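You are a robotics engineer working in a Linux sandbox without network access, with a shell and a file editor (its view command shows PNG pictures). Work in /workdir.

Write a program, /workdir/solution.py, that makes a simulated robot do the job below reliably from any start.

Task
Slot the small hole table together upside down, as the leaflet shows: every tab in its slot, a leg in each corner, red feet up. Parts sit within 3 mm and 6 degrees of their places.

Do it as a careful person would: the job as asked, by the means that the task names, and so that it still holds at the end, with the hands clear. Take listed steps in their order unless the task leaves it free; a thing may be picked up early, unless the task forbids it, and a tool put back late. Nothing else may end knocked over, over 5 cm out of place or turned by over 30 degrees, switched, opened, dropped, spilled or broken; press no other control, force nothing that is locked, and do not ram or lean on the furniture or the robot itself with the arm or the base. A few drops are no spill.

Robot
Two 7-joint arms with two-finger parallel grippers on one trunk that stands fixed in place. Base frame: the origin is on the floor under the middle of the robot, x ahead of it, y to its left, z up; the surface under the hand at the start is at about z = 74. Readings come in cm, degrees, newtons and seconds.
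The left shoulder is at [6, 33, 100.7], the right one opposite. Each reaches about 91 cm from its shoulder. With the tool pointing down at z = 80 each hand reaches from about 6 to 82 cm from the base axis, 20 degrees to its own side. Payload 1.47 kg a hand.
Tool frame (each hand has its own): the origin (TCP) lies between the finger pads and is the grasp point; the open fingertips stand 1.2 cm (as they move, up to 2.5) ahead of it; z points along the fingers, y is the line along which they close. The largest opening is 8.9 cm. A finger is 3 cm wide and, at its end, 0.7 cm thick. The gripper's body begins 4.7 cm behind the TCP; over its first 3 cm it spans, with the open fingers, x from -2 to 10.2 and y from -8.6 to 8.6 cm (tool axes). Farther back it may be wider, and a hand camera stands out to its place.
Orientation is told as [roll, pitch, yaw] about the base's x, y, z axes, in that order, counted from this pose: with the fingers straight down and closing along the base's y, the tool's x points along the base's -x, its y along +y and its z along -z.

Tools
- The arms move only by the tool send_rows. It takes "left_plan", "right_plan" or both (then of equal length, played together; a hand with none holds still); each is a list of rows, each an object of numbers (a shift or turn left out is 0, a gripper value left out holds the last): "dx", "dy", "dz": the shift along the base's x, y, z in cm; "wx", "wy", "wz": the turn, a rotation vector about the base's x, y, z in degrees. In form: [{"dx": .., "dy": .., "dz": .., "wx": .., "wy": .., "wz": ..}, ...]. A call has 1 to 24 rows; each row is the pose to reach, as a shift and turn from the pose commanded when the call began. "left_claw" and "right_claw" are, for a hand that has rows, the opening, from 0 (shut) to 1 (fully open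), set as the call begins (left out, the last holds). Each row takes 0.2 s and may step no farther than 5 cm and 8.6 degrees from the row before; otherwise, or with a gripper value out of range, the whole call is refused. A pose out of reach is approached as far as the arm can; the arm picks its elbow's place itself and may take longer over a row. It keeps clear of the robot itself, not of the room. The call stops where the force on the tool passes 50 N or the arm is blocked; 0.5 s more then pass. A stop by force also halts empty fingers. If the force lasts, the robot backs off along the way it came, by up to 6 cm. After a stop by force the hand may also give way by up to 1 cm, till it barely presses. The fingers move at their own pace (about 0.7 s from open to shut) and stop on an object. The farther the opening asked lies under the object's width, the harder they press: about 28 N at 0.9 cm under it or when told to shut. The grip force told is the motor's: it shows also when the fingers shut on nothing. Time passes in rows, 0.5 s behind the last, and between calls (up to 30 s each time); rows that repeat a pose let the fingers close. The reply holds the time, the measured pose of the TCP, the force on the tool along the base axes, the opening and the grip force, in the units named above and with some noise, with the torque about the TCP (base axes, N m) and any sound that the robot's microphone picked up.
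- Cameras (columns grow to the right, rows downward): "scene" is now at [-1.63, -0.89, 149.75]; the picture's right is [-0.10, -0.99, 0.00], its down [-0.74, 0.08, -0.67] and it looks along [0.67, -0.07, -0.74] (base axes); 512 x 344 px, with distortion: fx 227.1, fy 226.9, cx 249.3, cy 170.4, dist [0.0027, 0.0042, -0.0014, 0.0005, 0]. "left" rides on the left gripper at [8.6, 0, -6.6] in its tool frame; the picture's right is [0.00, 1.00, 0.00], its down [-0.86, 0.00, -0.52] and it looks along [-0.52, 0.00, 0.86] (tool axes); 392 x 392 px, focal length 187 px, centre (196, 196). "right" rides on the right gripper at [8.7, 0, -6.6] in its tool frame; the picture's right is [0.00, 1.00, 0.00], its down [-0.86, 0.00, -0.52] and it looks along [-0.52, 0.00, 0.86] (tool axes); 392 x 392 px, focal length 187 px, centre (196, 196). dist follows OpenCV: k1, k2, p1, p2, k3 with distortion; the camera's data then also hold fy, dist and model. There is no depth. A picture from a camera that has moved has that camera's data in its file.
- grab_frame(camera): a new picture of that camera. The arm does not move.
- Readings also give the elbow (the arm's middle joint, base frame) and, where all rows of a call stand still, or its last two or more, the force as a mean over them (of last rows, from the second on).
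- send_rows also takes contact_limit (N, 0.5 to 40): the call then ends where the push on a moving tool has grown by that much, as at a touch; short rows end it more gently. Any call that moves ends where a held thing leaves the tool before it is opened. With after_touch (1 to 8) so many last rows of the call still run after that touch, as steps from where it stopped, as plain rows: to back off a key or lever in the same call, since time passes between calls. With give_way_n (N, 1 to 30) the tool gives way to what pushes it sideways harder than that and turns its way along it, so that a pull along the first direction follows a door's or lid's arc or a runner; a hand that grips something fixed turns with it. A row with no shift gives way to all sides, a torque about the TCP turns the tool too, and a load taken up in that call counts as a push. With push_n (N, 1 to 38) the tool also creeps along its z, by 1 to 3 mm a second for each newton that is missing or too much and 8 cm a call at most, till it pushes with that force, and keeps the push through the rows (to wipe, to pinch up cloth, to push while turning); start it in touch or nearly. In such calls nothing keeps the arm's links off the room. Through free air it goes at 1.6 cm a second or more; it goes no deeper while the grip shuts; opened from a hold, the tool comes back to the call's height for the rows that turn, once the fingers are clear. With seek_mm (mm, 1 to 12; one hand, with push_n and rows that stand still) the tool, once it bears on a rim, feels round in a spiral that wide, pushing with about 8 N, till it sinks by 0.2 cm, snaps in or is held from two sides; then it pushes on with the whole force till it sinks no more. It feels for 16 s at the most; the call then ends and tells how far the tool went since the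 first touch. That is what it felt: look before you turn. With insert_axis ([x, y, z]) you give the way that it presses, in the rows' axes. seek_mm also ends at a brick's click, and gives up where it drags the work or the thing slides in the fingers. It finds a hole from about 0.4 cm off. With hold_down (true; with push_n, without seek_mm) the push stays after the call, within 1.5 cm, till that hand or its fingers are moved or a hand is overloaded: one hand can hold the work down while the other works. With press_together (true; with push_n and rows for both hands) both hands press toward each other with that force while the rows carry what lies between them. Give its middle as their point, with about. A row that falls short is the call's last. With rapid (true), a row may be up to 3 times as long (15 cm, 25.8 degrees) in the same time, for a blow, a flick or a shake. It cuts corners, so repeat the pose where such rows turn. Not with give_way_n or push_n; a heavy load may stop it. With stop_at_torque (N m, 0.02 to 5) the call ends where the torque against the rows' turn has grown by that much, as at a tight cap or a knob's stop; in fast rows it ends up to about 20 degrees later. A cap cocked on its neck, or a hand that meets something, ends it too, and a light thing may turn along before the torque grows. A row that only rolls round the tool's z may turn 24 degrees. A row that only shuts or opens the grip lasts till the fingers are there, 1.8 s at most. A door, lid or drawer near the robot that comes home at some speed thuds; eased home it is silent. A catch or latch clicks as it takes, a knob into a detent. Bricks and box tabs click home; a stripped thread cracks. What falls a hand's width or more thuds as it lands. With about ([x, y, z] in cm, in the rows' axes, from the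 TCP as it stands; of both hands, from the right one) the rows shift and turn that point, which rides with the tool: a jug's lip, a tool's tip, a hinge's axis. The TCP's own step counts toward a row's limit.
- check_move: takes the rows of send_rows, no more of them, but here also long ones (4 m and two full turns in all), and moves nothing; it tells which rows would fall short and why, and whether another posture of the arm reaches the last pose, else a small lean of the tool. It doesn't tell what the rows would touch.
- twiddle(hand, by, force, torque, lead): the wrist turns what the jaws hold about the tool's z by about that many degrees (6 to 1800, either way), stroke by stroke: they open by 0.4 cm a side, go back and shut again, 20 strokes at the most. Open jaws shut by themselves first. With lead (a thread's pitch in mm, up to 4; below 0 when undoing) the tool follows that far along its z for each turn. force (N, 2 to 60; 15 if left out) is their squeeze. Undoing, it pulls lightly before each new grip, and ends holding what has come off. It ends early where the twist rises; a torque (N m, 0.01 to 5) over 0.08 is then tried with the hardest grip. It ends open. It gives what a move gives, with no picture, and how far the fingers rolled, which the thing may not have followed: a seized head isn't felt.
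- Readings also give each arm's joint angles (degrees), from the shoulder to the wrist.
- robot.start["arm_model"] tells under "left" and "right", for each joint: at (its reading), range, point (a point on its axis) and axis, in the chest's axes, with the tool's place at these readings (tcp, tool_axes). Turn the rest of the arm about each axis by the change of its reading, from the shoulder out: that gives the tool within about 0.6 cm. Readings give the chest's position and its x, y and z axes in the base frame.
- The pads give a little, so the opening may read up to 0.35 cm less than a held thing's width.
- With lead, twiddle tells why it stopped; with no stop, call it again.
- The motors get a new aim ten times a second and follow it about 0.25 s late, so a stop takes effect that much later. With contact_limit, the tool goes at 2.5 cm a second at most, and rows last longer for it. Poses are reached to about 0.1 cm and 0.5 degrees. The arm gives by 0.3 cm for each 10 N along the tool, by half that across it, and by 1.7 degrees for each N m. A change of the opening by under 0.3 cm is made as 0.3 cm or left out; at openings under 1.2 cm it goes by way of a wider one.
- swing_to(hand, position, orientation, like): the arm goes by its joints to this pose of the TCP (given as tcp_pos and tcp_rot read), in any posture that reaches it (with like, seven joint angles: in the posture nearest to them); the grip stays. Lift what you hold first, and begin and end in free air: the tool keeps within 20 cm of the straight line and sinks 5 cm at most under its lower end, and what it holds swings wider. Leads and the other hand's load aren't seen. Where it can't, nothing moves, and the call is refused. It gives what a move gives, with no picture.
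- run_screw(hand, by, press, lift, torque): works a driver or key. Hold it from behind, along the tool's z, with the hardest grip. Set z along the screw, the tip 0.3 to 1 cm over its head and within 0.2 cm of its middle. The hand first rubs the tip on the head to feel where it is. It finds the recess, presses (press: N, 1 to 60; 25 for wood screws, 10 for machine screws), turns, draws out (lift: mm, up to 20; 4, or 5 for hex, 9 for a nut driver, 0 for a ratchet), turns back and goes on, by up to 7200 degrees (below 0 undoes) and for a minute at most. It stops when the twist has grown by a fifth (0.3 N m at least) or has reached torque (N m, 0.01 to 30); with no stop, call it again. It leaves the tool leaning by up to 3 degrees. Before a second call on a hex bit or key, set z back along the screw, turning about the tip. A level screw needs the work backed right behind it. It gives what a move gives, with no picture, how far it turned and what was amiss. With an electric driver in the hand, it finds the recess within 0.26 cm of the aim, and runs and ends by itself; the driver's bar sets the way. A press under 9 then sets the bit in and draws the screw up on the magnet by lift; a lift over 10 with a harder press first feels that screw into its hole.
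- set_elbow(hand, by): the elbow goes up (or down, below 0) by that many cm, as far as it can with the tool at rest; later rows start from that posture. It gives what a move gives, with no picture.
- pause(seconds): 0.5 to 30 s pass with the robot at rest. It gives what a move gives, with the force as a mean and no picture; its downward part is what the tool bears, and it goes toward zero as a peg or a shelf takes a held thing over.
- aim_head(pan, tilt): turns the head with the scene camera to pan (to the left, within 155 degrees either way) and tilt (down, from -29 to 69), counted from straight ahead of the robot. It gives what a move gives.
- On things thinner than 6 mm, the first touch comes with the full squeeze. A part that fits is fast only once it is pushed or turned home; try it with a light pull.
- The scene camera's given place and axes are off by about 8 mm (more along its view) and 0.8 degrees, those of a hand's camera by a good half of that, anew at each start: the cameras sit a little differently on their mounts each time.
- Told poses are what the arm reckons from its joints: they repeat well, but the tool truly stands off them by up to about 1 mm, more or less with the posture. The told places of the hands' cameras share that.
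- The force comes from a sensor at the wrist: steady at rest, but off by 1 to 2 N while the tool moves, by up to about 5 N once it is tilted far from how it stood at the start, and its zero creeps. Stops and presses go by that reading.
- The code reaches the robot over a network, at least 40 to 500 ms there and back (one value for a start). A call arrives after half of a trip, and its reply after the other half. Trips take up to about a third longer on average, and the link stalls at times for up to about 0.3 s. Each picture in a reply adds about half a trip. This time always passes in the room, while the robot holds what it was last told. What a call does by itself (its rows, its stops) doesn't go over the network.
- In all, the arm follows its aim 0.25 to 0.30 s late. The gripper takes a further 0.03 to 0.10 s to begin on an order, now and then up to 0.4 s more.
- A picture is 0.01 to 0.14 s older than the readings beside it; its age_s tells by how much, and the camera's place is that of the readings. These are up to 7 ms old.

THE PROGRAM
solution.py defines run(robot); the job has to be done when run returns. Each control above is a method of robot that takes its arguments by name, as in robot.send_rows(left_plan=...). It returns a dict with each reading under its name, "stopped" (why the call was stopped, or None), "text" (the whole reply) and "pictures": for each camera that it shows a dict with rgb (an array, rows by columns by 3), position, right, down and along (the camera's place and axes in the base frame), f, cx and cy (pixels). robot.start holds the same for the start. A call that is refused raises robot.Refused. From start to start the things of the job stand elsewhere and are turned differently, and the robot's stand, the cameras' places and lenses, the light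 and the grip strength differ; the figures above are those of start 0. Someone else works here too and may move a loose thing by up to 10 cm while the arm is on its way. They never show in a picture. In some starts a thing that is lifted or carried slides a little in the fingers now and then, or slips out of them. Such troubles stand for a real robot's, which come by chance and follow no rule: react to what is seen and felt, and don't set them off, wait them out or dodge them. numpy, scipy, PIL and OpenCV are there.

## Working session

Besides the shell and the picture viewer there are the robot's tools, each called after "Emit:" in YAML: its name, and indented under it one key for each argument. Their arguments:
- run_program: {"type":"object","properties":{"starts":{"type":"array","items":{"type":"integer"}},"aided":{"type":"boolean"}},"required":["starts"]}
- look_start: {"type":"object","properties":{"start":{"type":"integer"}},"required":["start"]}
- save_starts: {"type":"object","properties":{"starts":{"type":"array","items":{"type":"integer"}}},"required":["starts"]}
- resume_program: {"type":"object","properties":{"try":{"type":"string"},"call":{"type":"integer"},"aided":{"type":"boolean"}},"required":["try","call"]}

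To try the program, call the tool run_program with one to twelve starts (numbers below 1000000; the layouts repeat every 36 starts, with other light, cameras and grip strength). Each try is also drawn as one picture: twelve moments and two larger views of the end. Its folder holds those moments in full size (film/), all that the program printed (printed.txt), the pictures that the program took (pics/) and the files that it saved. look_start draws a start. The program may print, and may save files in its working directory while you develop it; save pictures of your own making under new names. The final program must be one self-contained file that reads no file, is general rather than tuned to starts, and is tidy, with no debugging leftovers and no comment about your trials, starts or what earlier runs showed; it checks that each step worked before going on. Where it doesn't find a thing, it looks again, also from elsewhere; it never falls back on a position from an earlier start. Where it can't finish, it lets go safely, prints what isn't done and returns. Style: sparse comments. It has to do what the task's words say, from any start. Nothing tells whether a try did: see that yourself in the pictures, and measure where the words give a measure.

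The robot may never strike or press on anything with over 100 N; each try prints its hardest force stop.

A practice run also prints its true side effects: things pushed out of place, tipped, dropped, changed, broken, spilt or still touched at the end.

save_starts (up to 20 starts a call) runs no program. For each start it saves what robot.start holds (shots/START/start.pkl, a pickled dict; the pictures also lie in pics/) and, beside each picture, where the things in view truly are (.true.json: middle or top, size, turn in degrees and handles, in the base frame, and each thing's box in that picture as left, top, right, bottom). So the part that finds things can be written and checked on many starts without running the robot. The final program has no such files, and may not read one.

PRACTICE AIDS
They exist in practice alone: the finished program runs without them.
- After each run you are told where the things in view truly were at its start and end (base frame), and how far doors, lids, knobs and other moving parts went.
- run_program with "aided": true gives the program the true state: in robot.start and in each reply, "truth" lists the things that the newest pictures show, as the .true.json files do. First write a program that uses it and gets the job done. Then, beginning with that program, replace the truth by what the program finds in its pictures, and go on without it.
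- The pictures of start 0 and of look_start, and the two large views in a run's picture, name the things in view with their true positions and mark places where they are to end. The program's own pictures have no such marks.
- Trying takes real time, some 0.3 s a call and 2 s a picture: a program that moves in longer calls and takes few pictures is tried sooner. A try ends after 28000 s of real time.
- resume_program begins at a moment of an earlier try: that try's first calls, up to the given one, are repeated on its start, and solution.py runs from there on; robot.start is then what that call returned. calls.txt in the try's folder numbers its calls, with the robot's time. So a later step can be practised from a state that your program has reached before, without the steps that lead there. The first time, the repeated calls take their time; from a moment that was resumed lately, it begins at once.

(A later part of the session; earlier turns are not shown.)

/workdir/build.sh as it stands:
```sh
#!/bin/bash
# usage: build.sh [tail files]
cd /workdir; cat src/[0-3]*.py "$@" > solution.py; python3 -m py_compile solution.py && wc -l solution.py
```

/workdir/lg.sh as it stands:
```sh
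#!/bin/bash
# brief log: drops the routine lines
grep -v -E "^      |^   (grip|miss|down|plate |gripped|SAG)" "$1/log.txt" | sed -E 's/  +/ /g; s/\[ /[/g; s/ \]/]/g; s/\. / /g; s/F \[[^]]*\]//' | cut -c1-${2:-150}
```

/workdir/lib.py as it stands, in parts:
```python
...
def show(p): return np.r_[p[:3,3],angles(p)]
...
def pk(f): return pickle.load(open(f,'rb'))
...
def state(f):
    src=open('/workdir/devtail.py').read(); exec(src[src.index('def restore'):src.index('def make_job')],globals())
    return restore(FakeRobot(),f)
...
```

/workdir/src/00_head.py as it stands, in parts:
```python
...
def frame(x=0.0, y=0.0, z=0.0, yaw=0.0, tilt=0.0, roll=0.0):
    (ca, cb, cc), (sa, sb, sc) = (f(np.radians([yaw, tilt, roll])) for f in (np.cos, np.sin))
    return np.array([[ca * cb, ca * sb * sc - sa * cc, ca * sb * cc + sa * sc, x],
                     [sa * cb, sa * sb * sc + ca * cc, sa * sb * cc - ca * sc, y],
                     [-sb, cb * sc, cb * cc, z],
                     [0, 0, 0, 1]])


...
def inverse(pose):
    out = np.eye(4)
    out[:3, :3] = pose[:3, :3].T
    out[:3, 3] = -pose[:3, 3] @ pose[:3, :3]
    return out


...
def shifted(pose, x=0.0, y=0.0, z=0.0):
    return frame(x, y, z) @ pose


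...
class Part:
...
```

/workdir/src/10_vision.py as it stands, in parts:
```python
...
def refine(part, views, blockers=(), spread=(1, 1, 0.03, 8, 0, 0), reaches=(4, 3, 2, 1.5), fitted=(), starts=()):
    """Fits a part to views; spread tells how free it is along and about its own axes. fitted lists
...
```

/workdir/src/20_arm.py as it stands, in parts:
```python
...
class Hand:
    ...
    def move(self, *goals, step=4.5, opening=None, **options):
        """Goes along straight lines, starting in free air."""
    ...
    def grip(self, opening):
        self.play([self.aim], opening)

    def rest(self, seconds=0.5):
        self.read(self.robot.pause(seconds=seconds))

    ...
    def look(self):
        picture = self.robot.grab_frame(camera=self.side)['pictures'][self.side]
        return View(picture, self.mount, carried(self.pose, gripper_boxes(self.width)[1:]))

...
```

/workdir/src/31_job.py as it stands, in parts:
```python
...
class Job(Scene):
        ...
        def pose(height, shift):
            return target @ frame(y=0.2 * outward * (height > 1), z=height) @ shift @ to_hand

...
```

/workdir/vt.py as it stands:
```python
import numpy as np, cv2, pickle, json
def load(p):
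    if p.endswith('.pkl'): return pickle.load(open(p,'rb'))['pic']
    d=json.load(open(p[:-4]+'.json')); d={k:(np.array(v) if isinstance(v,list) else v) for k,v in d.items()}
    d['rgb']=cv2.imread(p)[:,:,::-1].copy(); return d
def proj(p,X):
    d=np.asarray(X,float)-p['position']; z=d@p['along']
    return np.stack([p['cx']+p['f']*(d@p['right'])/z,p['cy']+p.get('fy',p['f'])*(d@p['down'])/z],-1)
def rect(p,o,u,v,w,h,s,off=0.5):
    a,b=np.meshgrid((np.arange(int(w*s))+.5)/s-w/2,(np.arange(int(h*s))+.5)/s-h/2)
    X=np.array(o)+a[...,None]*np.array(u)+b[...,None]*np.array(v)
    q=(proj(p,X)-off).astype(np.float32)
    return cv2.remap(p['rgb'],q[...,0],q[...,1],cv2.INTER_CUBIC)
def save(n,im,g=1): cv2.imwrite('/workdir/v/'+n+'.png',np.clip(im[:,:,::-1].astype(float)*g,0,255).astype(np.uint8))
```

```bash
cd /workdir && f(){ ./lg.sh runs/$1 200 | grep -v -E "seen \[|review|check" | sed -E 's/ grasp.*//; s/array//; s/, \[[0-9, ]*\], np.float32/ /; s/ T \[.*//' | uniq | cut -c1-130; }; f 025_start41 | grep -v "FITTED\|STRAIGHT" | sed -n 4,200p | uniq | awk '/== call/{c=$3; next} {print c": "$0}' | grep -v "FOUND None" | head -75
```

```text
47: take long rib left [61.97 32.64 79.39 -179.93 -0 0.]
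47: TROUBLE a long rib slipped out of the fingers
47:  FOUND ('long rib', ([61.98, 32.68, 79.39, 0.49, 0 , -0.]), 0.93 (0.89))
70: take long rib left [62 25.85 79.39 -179.97 -0 -0.16]
103: take long rib left [61.98 32.68 79.39 -179.51 -0 0.]
137: take cross rib left [61.98 -13.39 79.4 -180 -0 0.]
175: park at [44.17 -25.6 85 135 -0 0.]
175: take leg right [64.18 -29.01 85 151.24 -0 0.]
192: take cross rib right [61.96 -20.2 79.41 179.93 -0 0.]
230: take long apron left [62.01 22.46 79.42 -179.98 -0 -0.3]
268: take long apron left [62.01 29.26 79.4 -179.97 -0 -0.01]
268:  SWING to [66.57 2.97 85.39 79.62 25.2 0.] from [66.97 2.98 85.58 80.1 25.5 -0.5] 
268:  SHORT of [66.57 2.97 85.11 79.62 25.2 0.] at [66.63 2.96 85.57 79.6 25.3 -0.3] 
268: TROUBLE the hand could not get to where it was going
268:  PLATE SEARCHED [58.74 4.06 74.62 75.85 -0 0.]
268:  FOUND ('long rib', ([80.58, 14.87, 74.33, 87.03, 0.57, 154.3]), 0.61 (0.22))
296: park at [52.17 42.4 79 180 -0 0.]
302: RESCUE long rib [80.58 14.87 74.33 87.03 0.57 154.3]
302: park at [75.94 28.4 74.14 90 -0 135.]
302: take long rib left [80.58 14.87 74.33 87.03 0.57 154.3]
302: TROUBLE the fingers missed the long rib
302:  FOUND ('long rib', ([63.6 , 2.82, 79.06, 75.76, 0 , -0.]), 0.87 (0.21))
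353: take long apron left [52.17 42.4 79 180 -0 0.]
388: take short apron left [61.96 -16.8 79.41 179.94 -0 0.]
425: park at [38.17 -37.6 85 -90 -0 0.]
425: take leg right [54.3 -29.89 85 155.15 -0 0.]
440: park at [46.17 -15.6 85 90 -0 0.]
440: take leg left [48.93 -14.5 84.99 92.3 -0 0.]
455: take short apron right [61.96 -23.6 79.4 179.88 -0 0.]
492: take leg left [44.18 26.4 84.98 -129.1 -0 0.]
492: TROUBLE the leg was no longer there
492:  FOUND ('leg', ([42.73, 28.97, 76.16, -101.3 , 87.02, -47.53]), 0.71 (0.47))
508: RESCUE leg [42.73 28.97 76.16 -101.3 87.02 -47.53]
508: park at [46.17 38.4 85 -90 -0 0.]
508: take leg left [42.73 28.97 76.16 78.7 -87.02 47.53]
525: take leg left [44.17 -25.6 85 135 -0 0.]
559: take leg right [38.17 -37.6 85 -90 -0 0.]
593: take leg left [46.17 -15.6 85 90 -0 0.]
627: take leg left [46.17 38.4 85 -90 -0 0.]
627:  PLATE SEARCHED [58.74 3.99 74.61 75.68 -0 0.]
627:  FOUND ('long apron', ([67.99, 1.73, 79.14, 75.81, 0 , -0.01]), 0.55 (0.12))
627:  PLATE SEARCHED [58.76 3.97 74.62 75.69 -0 0.]
627:  FOUND ('leg', ([63.28, -7.03, 86.15, 75.1 , 1.02, -1.55]), 0.56 (0.13))
709: RESCUE leg [63.28 -7.03 86.15 75.1 1.02 -1.55]
709: park at [46.17 -15.6 85 180 -0 0.]
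709: take leg right [63.28 -7.03 86.15 165.12 1.55 1.02]
709: TROUBLE the leg was no longer there
709:  FOUND ('long apron', ([68.01, 1.75, 79.19, 75.81, 0 , -0.01]), 0.54 (0.11))
709:  PLATE SEARCHED [58.77 3.99 74.66 75.77 -0 0.]
709:  PLATE SEARCHED [58.76 3.99 74.63 75.67 -0 0.]
709:  FOUND ('leg', ([63.29, -7.02, 86.15, -14.35, -2.29, -1.22]), 0.56 (0.13))
772: RESCUE leg [63.29 -7.02 86.15 -14.35 -2.29 -1.22]
772: park at [46.17 -15.6 85 180 -0 0.]
772: take leg right [63.29 -7.02 86.15 165.65 2.29 1.22]
793: take leg left [46.17 -15.6 85 180 -0 0.]
793:  PLATE SEARCHED [58.75 3.99 74.63 75.69 -0 0.]
793:  FOUND ('long apron', ([67.98, 1.68, 79.18, 75.76, -0 , -0.01]), 0.52 (0.11))
793:  PLATE SEARCHED [58.76 4 74.64 75.66 -0 0.]
793:  FOUND ('leg', ([63.32, -7.01, 86.11, 75.49, 1.33, -1.96]), 0.55 (0.13))
875: RESCUE leg [63.32 -7.01 86.11 75.49 1.33 -1.96]
875: park at [46.17 -15.6 85 180 -0 0.]
875: take leg right [63.32 -7.01 86.11 165.53 1.96 1.33]
899: take leg left [46.17 -15.6 85 180 -0 0.]
899: TROUBLE a leg slipped out of the fingers
899:  FOUND ('leg', ([48.64, -13.66, 85.47, -2.68, 0 , -0.]), 0.61 (0.2))
928: take leg left [48.64 -13.66 85.47 87.32 0 0.]
928:  PLATE SEARCHED [58.75 4.01 74.6 75.68 -0 0.]
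928:  FOUND ('long apron', ([67.99, 1.69, 79.09, 75.75, 0 , -0.]), 0.52 (0.11))
928:  PLATE SEARCHED [58.77 4 74.64 75.66 -0 0.]
928:  FOUND ('leg', ([63.25, -7.03, 86.16, 165.45, 2.14, 1.2]), 0.56 (0.13))
1007: RESCUE leg [63.25 -7.03 86.16 165.45 2.14 1.2]
1007: park at [46.17 -17.6 85 -135 -0 0.]
1007: take leg left [63.25 -7.03 86.16 -104.59 -1.2 2.14]
1022: take leg left [46.17 -17.6 85 -135 -0 0.]
1022:  PLATE SEARCHED [58.75 4.01 74.61 75.66 -0 0.]
```

```bash
cd /workdir && python3 - <<'E'
from lib import *
s=pk('shots/0/start.pkl')
for side in ('left','right'):
    m=s['arm_model'][side]
    for k,v in m.items(): print(side,k,np.round(np.array(v,float),2).tolist())
for r,f in (('025_start84','0348'),('025_start84','0387')):
    J=state(f'runs/{r}/state{f}.pkl'); print(r,f,[(show(h.pose),h.joints) for h in J.hands])
E
cat e5.py; sed -n '404,412p' runs/025_start84/calls.txt
```

```text
left at [-26.37, 7.52, -13.7, 97.76, 1.84, 74.97, 139.6]
left range [[-175.0, 175.0], [-116.0, 118.0], [-175.0, 175.0], [-3.0, 181.0], [-175.0, 175.0], [-95.0, 178.0], [-175.0, 175.0]]
left point [[6.0, 33.0, 0.0], [6.0, 33.0, 0.0], [9.44, 34.7, 29.05], [13.41, 38.06, 28.38], [40.28, 60.63, 26.96], [40.28, 60.63, 26.96], [46.06, 65.56, 17.26]]
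left axis [[0.0, 0.0, -1.0], [-0.44, 0.9, 0.0], [-0.12, -0.06, -0.99], [-0.64, 0.77, 0.03], [-0.74, -0.63, 0.26], [-0.65, 0.76, 0.0], [0.0, 0.0, 1.0]]
left slides [0.0, 0.0, 0.0, 0.0, 0.0, 0.0, 0.0]
left tcp [46.05, 65.55, 2.28]
left tool_axes [[-1.0, -0.0, 0.0], [-0.0, 1.0, -0.0], [-0.0, -0.0, -1.0]]
right at [94.78, -41.99, -56.49, 112.23, -33.97, 93.56, -135.95]
right range [[-175.0, 175.0], [-116.0, 118.0], [-175.0, 175.0], [-3.0, 181.0], [-175.0, 175.0], [-95.0, 178.0], [-175.0, 175.0]]
right point [[6.0, -33.0, 0.0], [6.0, -33.0, 0.0], [7.63, -52.53, 21.78], [11.82, -50.02, 23.72], [39.09, -29.6, 32.21], [39.09, -29.6, 32.21], [44.53, -24.31, 22.5]]
right axis [[0.0, 0.0, 1.0], [-1.0, -0.08, 0.0], [0.06, -0.67, 0.74], [-0.6, 0.57, 0.56], [0.72, 0.7, 0.06], [-0.7, 0.72, 0.0], [-0.0, -0.0, -1.0]]
right slides [0.0, 0.0, 0.0, 0.0, 0.0, 0.0, 0.0]
right tcp [44.52, -24.33, 7.52]
right tool_axes [[-1.0, -0.0, 0.0], [-0.0, 1.0, -0.0], [-0.0, -0.0, -1.0]]
025_start84 0348 [(array([43.06, 25.13, 82.98, 89.4 , 25.2 ,  0.  ]), array([  38.4,   36.3,  -57.4,  122.4, -117.5,  -65.9,   31.4])), (array([ 37.99, -48.01, 112.04, 159.7 ,  -0.2 ,   0.  ]), array([ 38.7, -36.5, -42.7, 112.8, -23.9,  95.5,  20.1]))]
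025_start84 0387 [(array([  38.01,   48.05,  112.08, -160.  ,    0.1 ,   -0.1 ]), array([  36.8,   26.6,  -91.8,   85.5, -153.3,  -94.7,  147.2])), (array([ 64.88,   3.05,  86.81, 178.  ,  24.9 ,   0.2 ]), array([ 62.5,  41.6, -35. ,  90.7,  11.3,  34.1,  32.5]))]

def run(robot):
    def p(r): print(r['clock'],r['left_tcp_pos'],r['left_contact_force'],r['left_torque'],r['left_grip_width'],r['stopped'],r.get('sound'))
    p(robot.start)
    for i in range(3):
        p(robot.pause(seconds=2))
    robot.grab_frame(camera='left')
    r=robot.send_rows(left_plan=[dict(dz=-0.5)]*3); p(r); print(r['text'][-300:])
    for i in range(3):
        p(robot.pause(seconds=1))
    robot.grab_frame(camera='left')
404 758.0 s send_rows
405 759.8 s send_rows
406 762.5 s send_rows
407 764.7 s send_rows
408 765.9 s send_rows
409 767.1 s send_rows
410 768.3 s send_rows
411 769.5 s send_rows
412 770.8 s send_rows
```

```bash
cd /workdir && cat > pic.sh <<'E'
#!/bin/bash
# pic.sh run fromcall tocall : pictures taken in that range of calls
awk -v a=$2 -v b=$3 '/grab_frame/{n++; if($1>=a&&$1<=b) printf "%s:%d ", $1, n}' runs/$1/calls.txt; echo
E
chmod +x pic.sh; ./pic.sh 025_start41 268 296; ls runs/025_start41/pics | grep png | sed -n 1,6p; ls runs/025_start41/pics | grep -c png; grep -c grab_frame runs/025_start41/calls.txt; cat mont.py; sed -E 's/  +/ /g; s/\[ /[/g' runs/025_start41/log.txt | awk '/== call 268/{f=1} f{print; if(++n>14) exit}' | cut -c1-200
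```

```text
268:55 273:56 276:57 288:58 290:59 292:60 294:61 296:62 
000_left.png
000_right.png
000_scene.png
008_scene.png
010_left.png
013_left.png
493
490
import sys,glob,cv2,numpy as np
def mont(files,cols,scale,name='a',gain=1.2):
    ims=[cv2.imread(f) if isinstance(f,str) else f for f in files]
    h,w=max(i.shape[0] for i in ims),min(i.shape[1] for i in ims)
    ims=[cv2.copyMakeBorder(cv2.resize(i,(w,int(i.shape[0]*w/i.shape[1])),interpolation=cv2.INTER_AREA),0,h-int(i.shape[0]*w/i.shape[1]),0,0,0) for i in ims]
    while len(ims)%cols: ims.append(np.zeros_like(ims[0]))
    m=np.vstack([np.hstack(ims[i:i+cols]) for i in range(0,len(ims),cols)])
    cv2.imwrite(f'/workdir/v/{name}.png',np.clip(cv2.resize(m,None,fx=scale,fy=scale,interpolation=cv2.INTER_AREA if scale<1 else cv2.INTER_CUBIC)*float(gain),0,255).astype(np.uint8))
if __name__=='__main__': mont(sys.argv[3:],int(sys.argv[1]),float(sys.argv[2]))
== call 268
take long apron left [62.01 29.26 79.4 -179.97 -0. -0.01] grasp [0. 0. -0.6 0. 25. 0. ] merit 0.0
 seen [-0.03 0.01 -0. 0.09 0. 0. ] 0.99 180 F [-0.8 0.2 -0.5]
 seen [-0. -0.01 0. -0.04 0. 0. ] 0.88 50 F [-0.9 -0.3 -1.1]
 gripped -0.5 [62. 29.15 78.81 -179.7 25.2 0.1 ] F [-2.1 0.2 1.1] T [0. 0.03 -0.04] w 0.4 
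 gripped -0.5 [62. 29.15 78.81 -179.7 25.2 0.1 ] F [-2.1 0.2 1.1] T [0. 0.03 -0.04] w 0.4 
 SWING to [66.57 2.97 85.39 79.62 25.2 0. ] from [66.97 2.98 85.58 80.1 25.5 -0.5 ] F [2.8 0.2 -2.6] T [-0.19 -0.32 0.35] w 0.48 
 SHORT of [66.57 2.97 85.11 79.62 25.2 0. ] at [66.63 2.96 85.57 79.6 25.3 -0.3 ] F [-2.3 1.5 7.7] T [-0.34 0.02 0.09] w 0.4 
TROUBLE the hand could not get to where it was going
 plate [58.54 4.12 74.66 77.1 ] 0.37 1082
 PLATE SEARCHED [58.74 4.06 74.62 75.85 -0. 0. ]
 check long rib [0.1 0.34] 0.86 299
 check long rib [0.47 5.34] 0.77 460
 check cross rib [0.04 0.41] 0.77 371
 check cross rib [0.04 0.15] 0.79 300
```

```bash
cd /workdir && ls runs/025_start41/pics | grep png | awk -F_ '$1>=255 && $1<=300' | tr '\n' ' '; ls runs/025_start41/film; sed -n '268,290p' runs/025_start41/calls.txt | tr '\n' ';'
```

```text
265_right.png 271_left.png 275_left.png 282_left.png 290_left.png 00_0s.png
01_83s.png
02_180s.png
03_278s.png
04_546s.png
05_834s.png
06_1145s.png
07_1572s.png
08_2165s.png
09_2539s.png
10_2966s.png
11_3458s.png
268 403.1 s grab_frame;269 404.5 s send_rows;270 408.0 s send_rows;271 410.9 s send_rows;272 412.0 s pause;273 412.1 s grab_frame;274 415.4 s send_rows;275 416.5 s pause;276 416.6 s grab_frame;277 418.0 s send_rows;278 419.6 s send_rows;279 420.9 s send_rows;280 424.3 s send_rows;281 425.9 s send_rows;282 427.6 s swing_to;283 429.2 s send_rows;284 430.3 s send_rows;285 431.3 s send_rows;286 433.5 s send_rows;287 436.9 s send_rows;288 437.1 s grab_frame;289 439.4 s send_rows;290 439.5 s grab_frame;
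```

```bash
cd /workdir && cat > pic.sh <<'E'
#!/bin/bash
# pic.sh run fromcall tocall : pictures taken in that range of calls
ls runs/$1/pics | grep png | grep -v '^000' | sort -n > /tmp/pics.txt
awk -v a=$2 -v b=$3 -v r=$1 'NR==FNR{p[NR]=$1; next} /grab_frame/{n++; if($1>=a&&$1<=b) printf "runs/%s/pics/%s ", r, p[n]}' /tmp/pics.txt runs/$1/calls.txt; echo
E
./pic.sh 025_start41 270 292; ./pic.sh 025_start41 353 366; python3 mont.py 3 1 $(./pic.sh 025_start41 276 290) $(./pic.sh 025_start41 357 372 | cut -d' ' -f1-3)
```

```text
runs/025_start41/pics/311_left.png runs/025_start41/pics/314_left.png runs/025_start41/pics/327_left.png runs/025_start41/pics/329_left.png runs/025_start41/pics/331_left.png 
runs/025_start41/pics/395_left.png runs/025_start41/pics/400_left.png runs/025_start41/pics/403_left.png runs/025_start41/pics/409_left.png 
```

View /workdir/v/a.png

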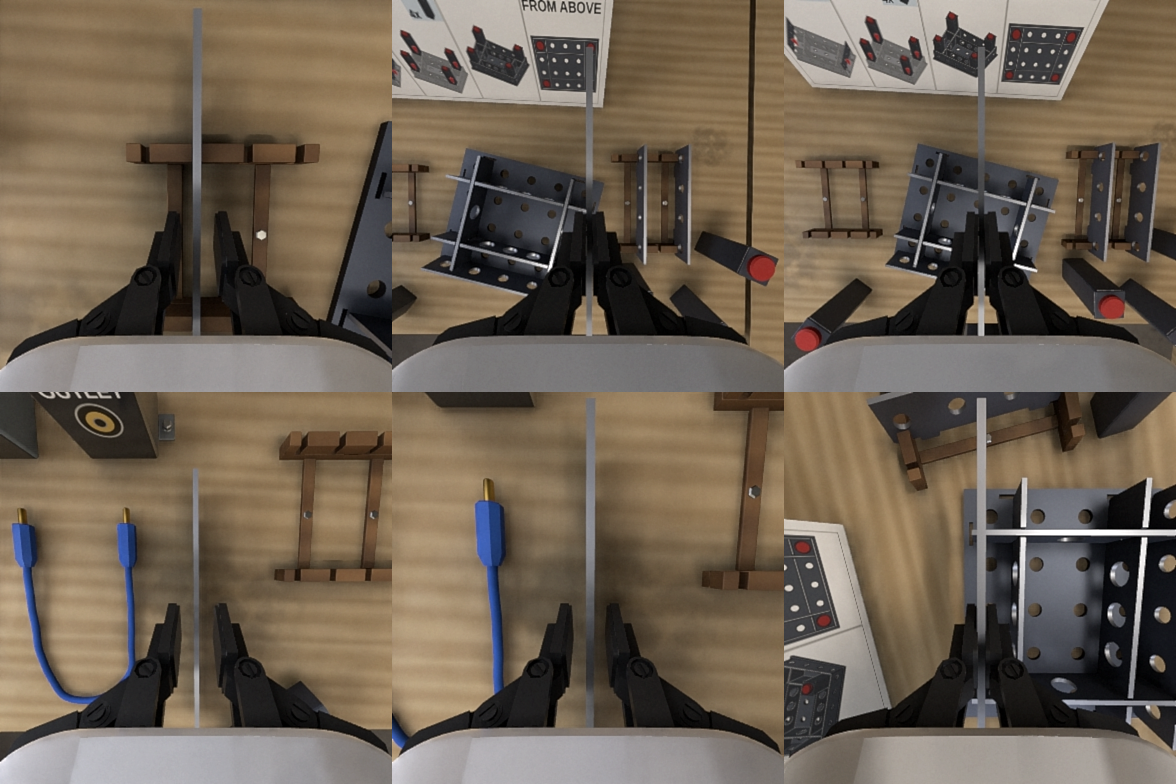

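```bash
cd /workdir && for r in runs/02[125]_*; do echo -n "$r: "; grep -h -E "SAG|slipped|SHORT" $r/log.txt | sed -E 's/ +SAG //; s/TROUBLE a (.*) slipped.*/<\1>/; s/ +SHORT.*/SHORT/' | awk '{ if ($1+0==$1 && ($1<0.2 && $1>-0.2)) printf ". "; else printf "%s ", $0}'; echo; done | cut -c1-260
```

```text
runs/021_start14: 
runs/021_start2: . . 
runs/021_start23: . . 
runs/021_start24: . . . 
runs/021_start30: . . . . 
runs/021_start7: . . 
runs/022_start15: . . . . . . . . . . . . 
runs/022_start40: . . . . 
runs/022_start41: . <long rib> . 0.23 . 0.76 . . . 0.94 -0.34 . . . . . SHORT SHORT SHORT SHORT SHORT SHORT 
runs/022_start62: . . . . 0.47 . 0.69 
runs/025_start40: . . . . . . . . . . . . 
runs/025_start41: <long rib> . 0.71 . . . SHORT . . . . . . . . <leg> 0.5 . . . . . . . . 
runs/025_start62: . <leg> . <cross rib> . . <long apron> . . . GAVE UP a long apron slipped out of the fingers 
runs/025_start75: 0.39 <long rib> . . <leg> . . . . . . 0.63 . . . 
runs/025_start77: . . . . . . . . <leg> <leg> 
runs/025_start83: . . . . . . . . . . . . 
runs/025_start84: SHORT <long rib> <long rib> . . . . . . 
runs/025_start98: . . . . . . . 
```

```bash
cd /workdir && sed -E 's/  +/ /g; s/\[ /[/g' runs/025_start41/log.txt | awk '/== call 627/{f=1} f{print; if(++n>34) exit}' | cut -c1-170
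```

```text
== call 627
take leg left [46.17 38.4 85. -90. -0. 0. ] grasp [0. 0. -1.4 0. 15. 0. ] merit 0.0
 seen [-0.35 0.06 -0. 0.4 -0. 0. ] 0.65 47 F [-0.9 0. -0.4]
 seen [-0.02 -0.02 -0. 0.34 -0. 0. ] 0.62 45 F [-0.9 0. -0.2]
 seen [0. 0.01 0. 0.37 -0. 0. ] 0.49 35 F [-0.9 0. -0.7]
 gripped -0.2 [46.23 38.76 83.65 -89.2 15. 0.3 ] F [-1.1 0.1 -0.6] T [0.03 -0.17 -0.04] w 4.0 
 gripped -0.2 [46.23 38.76 83.65 -89.2 15. 0.3 ] F [-1.1 0.1 -0.6] T [0.03 -0.17 -0.04] w 4.0 
 grip [0.09 -0.07 0.07 0.22 0.38 -0.33] 0.56 40
 plate [58.75 4.08 74.59 75.79] 0.77 492
 miss [0.07 -0.13 0.07 0.08 0.28 -0.14]
 down [62.71 -5.91 88.73 165.7 14.8 0.2 ] F [-1. -0.3 -1.8] T [0. -0.19 0.01] w 4.0 stopped in row 15 (left hand): the force on the tool changed by as much as was asked; 
 SAG 0.05
 grip [-0. 0.01 0.08 0.07 -0.17 -0.09] 0.54 38
 plate [58.76 4.07 74.6 75.74] 0.79 454
 miss [-0.01 -0.07 0.07 0.15 -0.39 -0.04]
 [-0.04 0.02 5.16 0.2 0.11 -0.24] F [-0.05 -0.22 0.2 ] aim 5.2 
 [-0.07 0.01 4.77 0.2 0.11 -0.24] F [-0.19 -0.46 0.2 ] aim 4.75 
 [0.03 0.03 4.27 0.2 0.11 -0.24] F [-0.02 0.1 0.1 ] aim 4.25 
 [0.02 -0.02 0.12 0.2 0.11 -0.24] F [-0.02 -0.32 0.1 ] aim 0.15 
 [-0.03 -0.01 0.11 0.2 0.11 -0.24] F [0.76 -0.94 4.1 ] aim -0.11 
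 plate [58.76 4.06 74.6 75.72] 0.8 731
 FITTED leg [0. -0.02 0.39 0.16 0.1 -0.17] 0.56 25
 plate [58.74 3.99 74.61 75.68] 0.63 2986
 PLATE SEARCHED [58.74 3.99 74.61 75.68 -0. 0. ]
 check long rib [0.08 0.17] 0.77 387
 check cross rib [0.07 0.21] 0.71 248
 check cross rib [0.29 0.36] 0.64 283
 check long apron [0.08 0.14] 0.79 220
 check long rib [0.08 0.2 ] 0.56 341
 check long apron [0.49 5.24] 0.54 392
 check short apron [0.04 0.27] 0.84 184
 check short apron [0.16 1.25] 0.52 271
 check leg [0.09 0.25] 0.95 38
 check leg [0.15 1.18] 0.7 125
 check leg [0.16 1.34] 0.72 112
```

```bash
cd /workdir && sed -E 's/  +/ /g; s/\[ /[/g' runs/025_start75/log.txt | awk '/hand over at/{f=1} f{print; if(++n>19) exit}' | cut -c1-190;  sed -E 's/  +/ /g; s/\[ /[/g' runs/025_start75/log.txt | grep -A2 "^park at.* 79" | cut -c1-150; sed -n '146,166p' runs/025_start75/calls.txt | tr '\n' ';'
```

```text
hand over at [44. -8. 94. -150. 0. -45.]
take long rib left [62.92 3.29 74.82 2.31 -0. -90. ] grasp [0. -2.45 -2.25 180. -0. -90. ] merit 0.0
 seen [0.03 -0.02 0.02 -0.23 0.06 -0.05] 0.81 104 F [0.3 0.3 -0.1]
 seen [-0.04 0.05 0. 0.33 -0.05 0.19] 0.72 89 F [0. 0.3 0.3]
 gripped -1.5 [63.08 1.01 76.97 -177.4 0.2 -0.1 ] F [-1.3 1.7 3.8] T [-0.17 0.14 -0.06] w 4.49 
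 gripped -1.5 [63.08 1.01 76.97 -177.4 0.2 -0.1 ] F [-1.3 1.7 3.8] T [-0.17 0.14 -0.06] w 4.49 
 grip [0.1 0.05 0.1 -0.13 0.09 0.32] 0.82 105
take long rib right [43.94 -8.2 93.98 -149.95 0.27 -44.88] grasp [-6. 0. -0.6 0. 0. 0. ] merit -2.5
 seen [-0.14 -0.16 0.03 -0.33 0.29 -0.96] 0.82 159 F [0.1 -0.2 0. ]
 seen [-0.07 -0.05 0.02 -0.38 0.85 0.1 ] 0.73 94 F [0.1 0.1 0. ]
 gripped 0.9 [48.94 -4.79 93.73 -150.3 0.6 -45.6 ] F [0.9 -1.1 0.2] T [-0.05 -0.1 0.1 ] w 0.39 
 gripped 0.9 [48.94 -4.79 93.73 -150.3 0.6 -45.6 ] F [0.9 -1.1 0.2] T [-0.05 -0.1 0.1 ] w 0.39 
== call 152
park at [41.69 7.96 79. -90. -0. 0. ]
 down [41.82 13.85 78.52 -90. -0.3 -0.3 ] F [-0.4 -0.4 0.1] T [0.18 0.03 0.01] w 0.39 stopped in row 24 (right hand): the force on the tool changed by as much as was asked; the commanded pos
== call 157
take long rib left [41.69 7.96 79. 90. -0. 0. ] grasp [0. 0. -0.6 0. 25. 0. ] merit 0.0
 seen [-0.04 -0.44 -0. 0.26 -0. 0. ] 0.25 46 F [0.4 0. -0.1]
TROUBLE the long rib was no longer there
 plate [61.81 1.86 74.61 1.88] 0.84 1896
park at [41.69 7.96 79. -90. -0. 0. ]
 down [41.82 13.85 78.52 -90. -0.3 -0.3 ] F [-0.4 -0.4 0.1] T [0.18 0.03 0.01] w 0.39 stopped in row 24 (right hand): the force on the tool changed by
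== call 157
--
park at [41.69 7.96 79. -90. -0. 0. ]
 down [41.79 14.15 78.46 -90.5 0.5 -0.7 ] F [-0.7 -1.6 1.2] T [0.17 0.01 -0.01] w 0.39 stopped in row 6 (right hand): the force on the tool changed by
== call 242
146 249.0 s send_rows;147 250.1 s pause;148 250.2 s grab_frame;149 251.6 s send_rows;150 252.8 s send_rows;151 254.9 s send_rows;152 260.2 s send_rows;153 264.1 s send_rows;154 269.8 s send_rows;155 272.0 s send_rows;156 273.0 s send_rows;157 274.7 s send_rows;158 277.4 s send_rows;159 281.3 s send_rows;160 285.1 s send_rows;161 288.2 s send_rows;162 289.4 s pause;163 289.6 s grab_frame;164 290.9 s send_rows;165 293.0 s send_rows;166 296.2 s send_rows;
```

```bash
cd /workdir && cat > e6.py <<'E'

def run(robot):
    h=Hand(robot,'right')
    def p(t): print(t,show(h.pose),h.force,h.torque,h.width); h.look()
    h.rest(); p('down')
    h.grip(0.8); p('0.8')
    h.grip(1.8); p('1.8')
    h.move(shifted(h.pose,z=4.5),step=1.5); p('up')
    h.rest(2); p('later')
    h.move(shifted(h.pose,z=7),step=3); p('up')
E
./build.sh devtail.py e6.py
```

```text
1881 solution.py
```

Emit:
resume_program:
  try: "runs/025_start75"
  call: 154

```text
start 75: the program ran to its end; ended at 281 s after 12 calls; force stops 0; side effects: none; picture: runs/026_start75/film.png
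truly, at the start (base frame, cm): slotted hole plate middle [61.8, 2.0, 74.3], turned -178.0 degrees; long rib middle [62.0, 32.6, 76.9], turned 0.0 degrees; long apron middle [62.0, 29.2, 76.9], turned 0.0 degrees; long rib middle [62.0, 25.8, 76.9], turned 0.0 degrees; long apron middle [62.0, 22.4, 76.9], turned 0.0 degrees; cross rib middle [62.0, -13.4, 76.9], turned 0.0 degrees; short apron middle [62.0, -16.8, 76.9], turned 0.0 degrees; cross rib middle [62.0, -20.2, 76.9], turned 0.0 degrees; short apron middle [62.0, -23.6, 76.9], turned 0.0 degrees; square tube leg middle [59.9, -29.2, 79.5], turned 135.0 degrees; square tube leg middle [41.7, -29.6, 79.5], turned 104.0 degrees; square tube leg middle [47.3, -13.4, 79.5], turned 7.0 degrees; square tube leg middle [43.9, -22.8, 79.5], turned 7.0 degrees
truly, at the end (base frame, cm): slotted hole plate middle [61.8, 2.0, 74.3], turned -178.0 degrees; long rib middle [61.6, 7.0, 76.6], turned 2.0 degrees; long apron middle [62.0, 29.2, 76.9], turned 0.0 degrees; long rib middle [41.7, 7.8, 76.5], turned -90.0 degrees; long apron middle [62.0, 22.4, 76.9], turned 0.0 degrees; cross rib middle [62.0, -13.4, 76.9], turned 0.0 degrees; short apron middle [62.0, -16.8, 76.9], turned 0.0 degrees; cross rib middle [62.0, -20.2, 76.9], turned 0.0 degrees; short apron middle [62.0, -23.6, 76.9], turned 0.0 degrees; square tube leg middle [41.7, -29.6, 79.5], turned 104.0 degrees; square tube leg middle [47.3, -13.4, 79.5], turned 7.0 degrees; square tube leg middle [43.9, -22.8, 79.5], turned 7.0 degrees; blue hose middle [48.5, 54.6, 74.5]; blue plug middle [59.7, 49.3, 74.8], turned -90.0 degrees; blue plug middle [59.7, 59.7, 74.8], turned -90.0 degrees
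down [ 41.73  13.79  78.51 -90.    -0.3   -0.2 ] [0.7 0.2 0. ] [ 0.22 -0.02  0.  ] 0.39
0.8 [ 41.63  13.84  78.42 -90.    -0.8   -0.2 ] [ 0.  -0.4  0.1] [ 0.07 -0.01  0.02] 0.81
1.8 [ 41.65  13.87  78.41 -90.    -0.8   -0.2 ] [ 0.1 -0.1  0. ] [0.02 0.01 0.  ] 1.79
up [ 41.62  13.86  82.92 -90.    -0.8   -0.2 ] [-0.1 -0.2  0.1] [ 0.04 -0.02  0.  ] 1.79
later [ 41.62  13.85  82.89 -90.    -0.8   -0.2 ] [-0.2 -0.2  0.1] [ 0.03 -0.02  0.01] 1.79
up [ 41.67  13.79  89.94 -90.    -0.8   -0.2 ] [ 0.1 -0.1  0.1] [0.02 0.01 0.  ] 1.79
```

```bash
cd /workdir && cat > e6.py <<'E'

def run(robot):
    h=Hand(robot,'right')
    print(show(h.pose),h.width); h.look()
    h.rest(2); h.look()
E
./build.sh devtail.py e6.py
```

```text
1876 solution.py
```

Emit:
resume_program:
  try: "runs/025_start75"
  call: 157

```text
start 75: the program ran to its end; ended at 278 s after 3 calls; force stops 0; side effects: none; picture: runs/027_start75/film.png
truly, at the start (base frame, cm): slotted hole plate middle [61.8, 2.0, 74.3], turned -178.0 degrees; long rib middle [62.0, 32.6, 76.9], turned 0.0 degrees; long apron middle [62.0, 29.2, 76.9], turned 0.0 degrees; long rib middle [62.0, 25.8, 76.9], turned 0.0 degrees; long apron middle [62.0, 22.4, 76.9], turned 0.0 degrees; cross rib middle [62.0, -13.4, 76.9], turned 0.0 degrees; short apron middle [62.0, -16.8, 76.9], turned 0.0 degrees; cross rib middle [62.0, -20.2, 76.9], turned 0.0 degrees; short apron middle [62.0, -23.6, 76.9], turned 0.0 degrees; square tube leg middle [59.9, -29.2, 79.5], turned 135.0 degrees; square tube leg middle [41.7, -29.6, 79.5], turned 104.0 degrees; square tube leg middle [47.3, -13.4, 79.5], turned 7.0 degrees; square tube leg middle [43.9, -22.8, 79.5], turned 7.0 degrees
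truly, at the end (base frame, cm): slotted hole plate middle [61.8, 2.0, 74.3], turned -178.0 degrees; long rib middle [61.6, 7.0, 76.6], turned 2.0 degrees; long apron middle [62.0, 29.2, 76.9], turned 0.0 degrees; long rib middle [44.6, 7.9, 74.2], turned -90.0 degrees; long apron middle [62.0, 22.4, 76.9], turned 0.0 degrees; cross rib middle [62.0, -13.4, 76.9], turned 0.0 degrees; short apron middle [62.0, -16.8, 76.9], turned 0.0 degrees; square tube leg middle [59.9, -29.2, 79.5], turned 135.0 degrees; square tube leg middle [47.3, -13.4, 79.5], turned 7.0 degrees; square tube leg middle [43.9, -22.8, 79.5], turned 7.0 degrees; blue hose middle [48.5, 54.6, 74.5]; blue plug middle [59.7, 49.3, 74.8], turned -90.0 degrees; blue plug middle [59.7, 59.7, 74.8], turned -90.0 degrees
[ 41.66  13.81  82.91 -90.    -0.8   -0.3 ] 1.79
```

```bash
cd /workdir; python3 mont.py 4 0.7 $(ls runs/026_start75/pics/*right.png | tail -6) $(ls runs/027_start75/pics/*right.png | tail -2)
```

```text
(no output)
```

View /workdir/v/a.png

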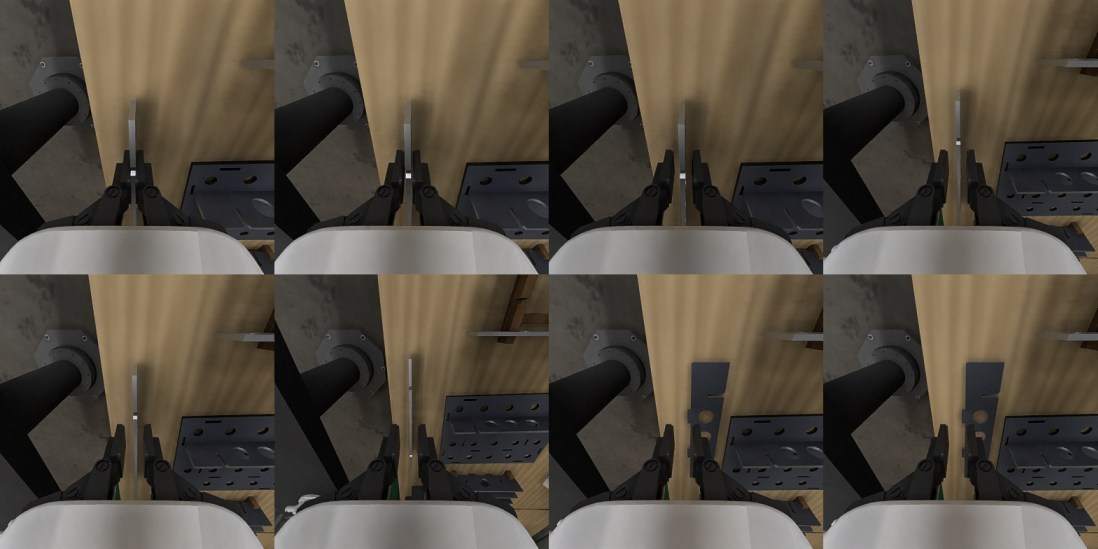

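```bash
cd /workdir && cat > e6.py <<'E'

def run(robot):
    h=Hand(robot,'right')
    def p(t):
        v=h.look(); s=refine(Part('long rib',frame(41.7,7.85,79,-90)),[v],(),(0.1,0.2,0.05,1,0,3),starts=[frame(z=-5,roll=r)@frame(z=5) for r in (-8,-4,4,8)])
        print(t,show(h.pose),h.force,h.width,show(inverse(h.pose)@s.pose@frame(y=0)),s.support)
    p('now'); p('now'); h.rest(1); p('later')
    h.grip(1.8); p('1.8'); h.rest(1); p('later')
E
./build.sh devtail.py e6.py
```

```text
1879 solution.py
```

Emit:
resume_program:
  try: "runs/025_start75"
  call: 155

```text
start 75: the program ran to its end; ended at 278 s after 8 calls; force stops 0; side effects: none; picture: runs/028_start75/film.png
truly, at the start (base frame, cm): slotted hole plate middle [61.8, 2.0, 74.3], turned -178.0 degrees; long rib middle [62.0, 32.6, 76.9], turned 0.0 degrees; long apron middle [62.0, 29.2, 76.9], turned 0.0 degrees; long rib middle [62.0, 25.8, 76.9], turned 0.0 degrees; long apron middle [62.0, 22.4, 76.9], turned 0.0 degrees; cross rib middle [62.0, -13.4, 76.9], turned 0.0 degrees; short apron middle [62.0, -16.8, 76.9], turned 0.0 degrees; cross rib middle [62.0, -20.2, 76.9], turned 0.0 degrees; short apron middle [62.0, -23.6, 76.9], turned 0.0 degrees; square tube leg middle [59.9, -29.2, 79.5], turned 135.0 degrees; square tube leg middle [41.7, -29.6, 79.5], turned 104.0 degrees; square tube leg middle [47.3, -13.4, 79.5], turned 7.0 degrees; square tube leg middle [43.9, -22.8, 79.5], turned 7.0 degrees
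truly, at the end (base frame, cm): slotted hole plate middle [61.8, 2.0, 74.3], turned -178.0 degrees; long rib middle [61.6, 7.0, 76.6], turned 2.0 degrees; long apron middle [62.0, 29.2, 76.9], turned 0.0 degrees; long rib middle [41.8, 7.8, 76.5], turned -90.0 degrees; long apron middle [62.0, 22.4, 76.9], turned 0.0 degrees; cross rib middle [62.0, -13.4, 76.9], turned 0.0 degrees; short apron middle [62.0, -23.6, 76.9], turned 0.0 degrees; square tube leg middle [59.9, -29.2, 79.5], turned 135.0 degrees; square tube leg middle [47.3, -13.4, 79.5], turned 7.0 degrees; square tube leg middle [43.9, -22.8, 79.5], turned 7.0 degrees; blue hose middle [48.5, 54.6, 74.5]; blue plug middle [59.7, 49.3, 74.8], turned -90.0 degrees; blue plug middle [59.7, 59.7, 74.8], turned -90.0 degrees
now [ 41.7   13.85  78.38 -90.    -0.9   -0.3 ] [ 0.2 -0.3  0. ] 0.81 [ 6.04 -0.19  0.52  0.18  0.89 -0.43] 0.31868131868131866
now [ 41.7   13.85  78.38 -90.    -0.9   -0.3 ] [ 0.2 -0.3  0. ] 0.81 [ 5.91 -0.23  0.5   0.21  0.88 -0.24] 0.37777777777777777
later [ 41.71  13.86  78.41 -90.    -0.9   -0.3 ] [ 0.1 -0.2  0.1] 0.81 [ 6.01 -0.03  0.49  0.07  0.9   1.24] 0.3076923076923077
1.8 [ 41.62  13.86  78.43 -90.    -0.9   -0.3 ] [ 0.2 -0.2 -0.1] 1.79 [6.01 0.11 0.47 0.18 0.9  0.98] 0.32967032967032966
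later [ 41.62  13.86  78.42 -90.    -0.9   -0.3 ] [ 0.  -0.2  0. ] 1.79 [6.01 0.1  0.48 0.   0.9  0.37] 0.32967032967032966
```

Emit:
resume_program:
  try: "runs/025_start75"
  call: 156

```text
start 75: the program ran to its end; ended at 278 s after 8 calls; force stops 0; side effects: ht rib1 is still touched; picture: runs/029_start75/film.png
truly, at the start (base frame, cm): slotted hole plate middle [61.8, 2.0, 74.3], turned -178.0 degrees; long rib middle [62.0, 32.6, 76.9], turned 0.0 degrees; long apron middle [62.0, 29.2, 76.9], turned 0.0 degrees; long rib middle [62.0, 25.8, 76.9], turned 0.0 degrees; long apron middle [62.0, 22.4, 76.9], turned 0.0 degrees; cross rib middle [62.0, -13.4, 76.9], turned 0.0 degrees; short apron middle [62.0, -16.8, 76.9], turned 0.0 degrees; cross rib middle [62.0, -20.2, 76.9], turned 0.0 degrees; short apron middle [62.0, -23.6, 76.9], turned 0.0 degrees; square tube leg middle [59.9, -29.2, 79.5], turned 135.0 degrees; square tube leg middle [41.7, -29.6, 79.5], turned 104.0 degrees; square tube leg middle [47.3, -13.4, 79.5], turned 7.0 degrees; square tube leg middle [43.9, -22.8, 79.5], turned 7.0 degrees
truly, at the end (base frame, cm): slotted hole plate middle [61.8, 2.0, 74.3], turned -178.0 degrees; long rib middle [61.6, 7.0, 76.6], turned 2.0 degrees; long apron middle [62.0, 29.2, 76.9], turned 0.0 degrees; long rib middle [42.1, 7.8, 76.5], turned -90.0 degrees; long apron middle [62.0, 22.4, 76.9], turned 0.0 degrees; cross rib middle [62.0, -13.4, 76.9], turned 0.0 degrees; short apron middle [62.0, -23.6, 76.9], turned 0.0 degrees; square tube leg middle [59.9, -29.2, 79.5], turned 135.0 degrees; square tube leg middle [47.3, -13.4, 79.5], turned 7.0 degrees; square tube leg middle [43.9, -22.8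, 79.5], turned 7.0 degrees; blue hose middle [48.5, 54.6, 74.5]; blue plug middle [59.7, 49.3, 74.8], turned -90.0 degrees; blue plug middle [59.7, 59.7, 74.8], turned -90.0 degrees
now [ 41.61  13.86  78.41 -90.    -0.9   -0.3 ] [ 0.3 -0.2  0.2] 1.79 [ 5.99  0.21  0.48 -0.11  0.9  -5.07] 0.3076923076923077
now [ 41.61  13.86  78.41 -90.    -0.9   -0.3 ] [ 0.3 -0.2  0.2] 1.79 [ 5.99  0.19  0.49 -0.19  0.9  -4.84] 0.27472527472527475
later [ 41.61  13.86  78.4  -90.    -0.9   -0.3 ] [ 0.1 -0.3  0.1] 1.79 [ 6.    0.16  0.5  -0.28  0.9  -4.68] 0.26373626373626374
1.8 [ 41.61  13.86  78.4  -90.    -0.9   -0.3 ] [ 0.2 -0.3  0.1] 1.79 [ 6.    0.16  0.5  -0.26  0.9  -4.69] 0.26373626373626374
later [ 41.61  13.86  78.4  -90.    -0.9   -0.3 ] [ 0.1 -0.3  0.1] 1.79 [ 6.    0.17  0.5  -0.21  0.9  -4.74] 0.2967032967032967
```

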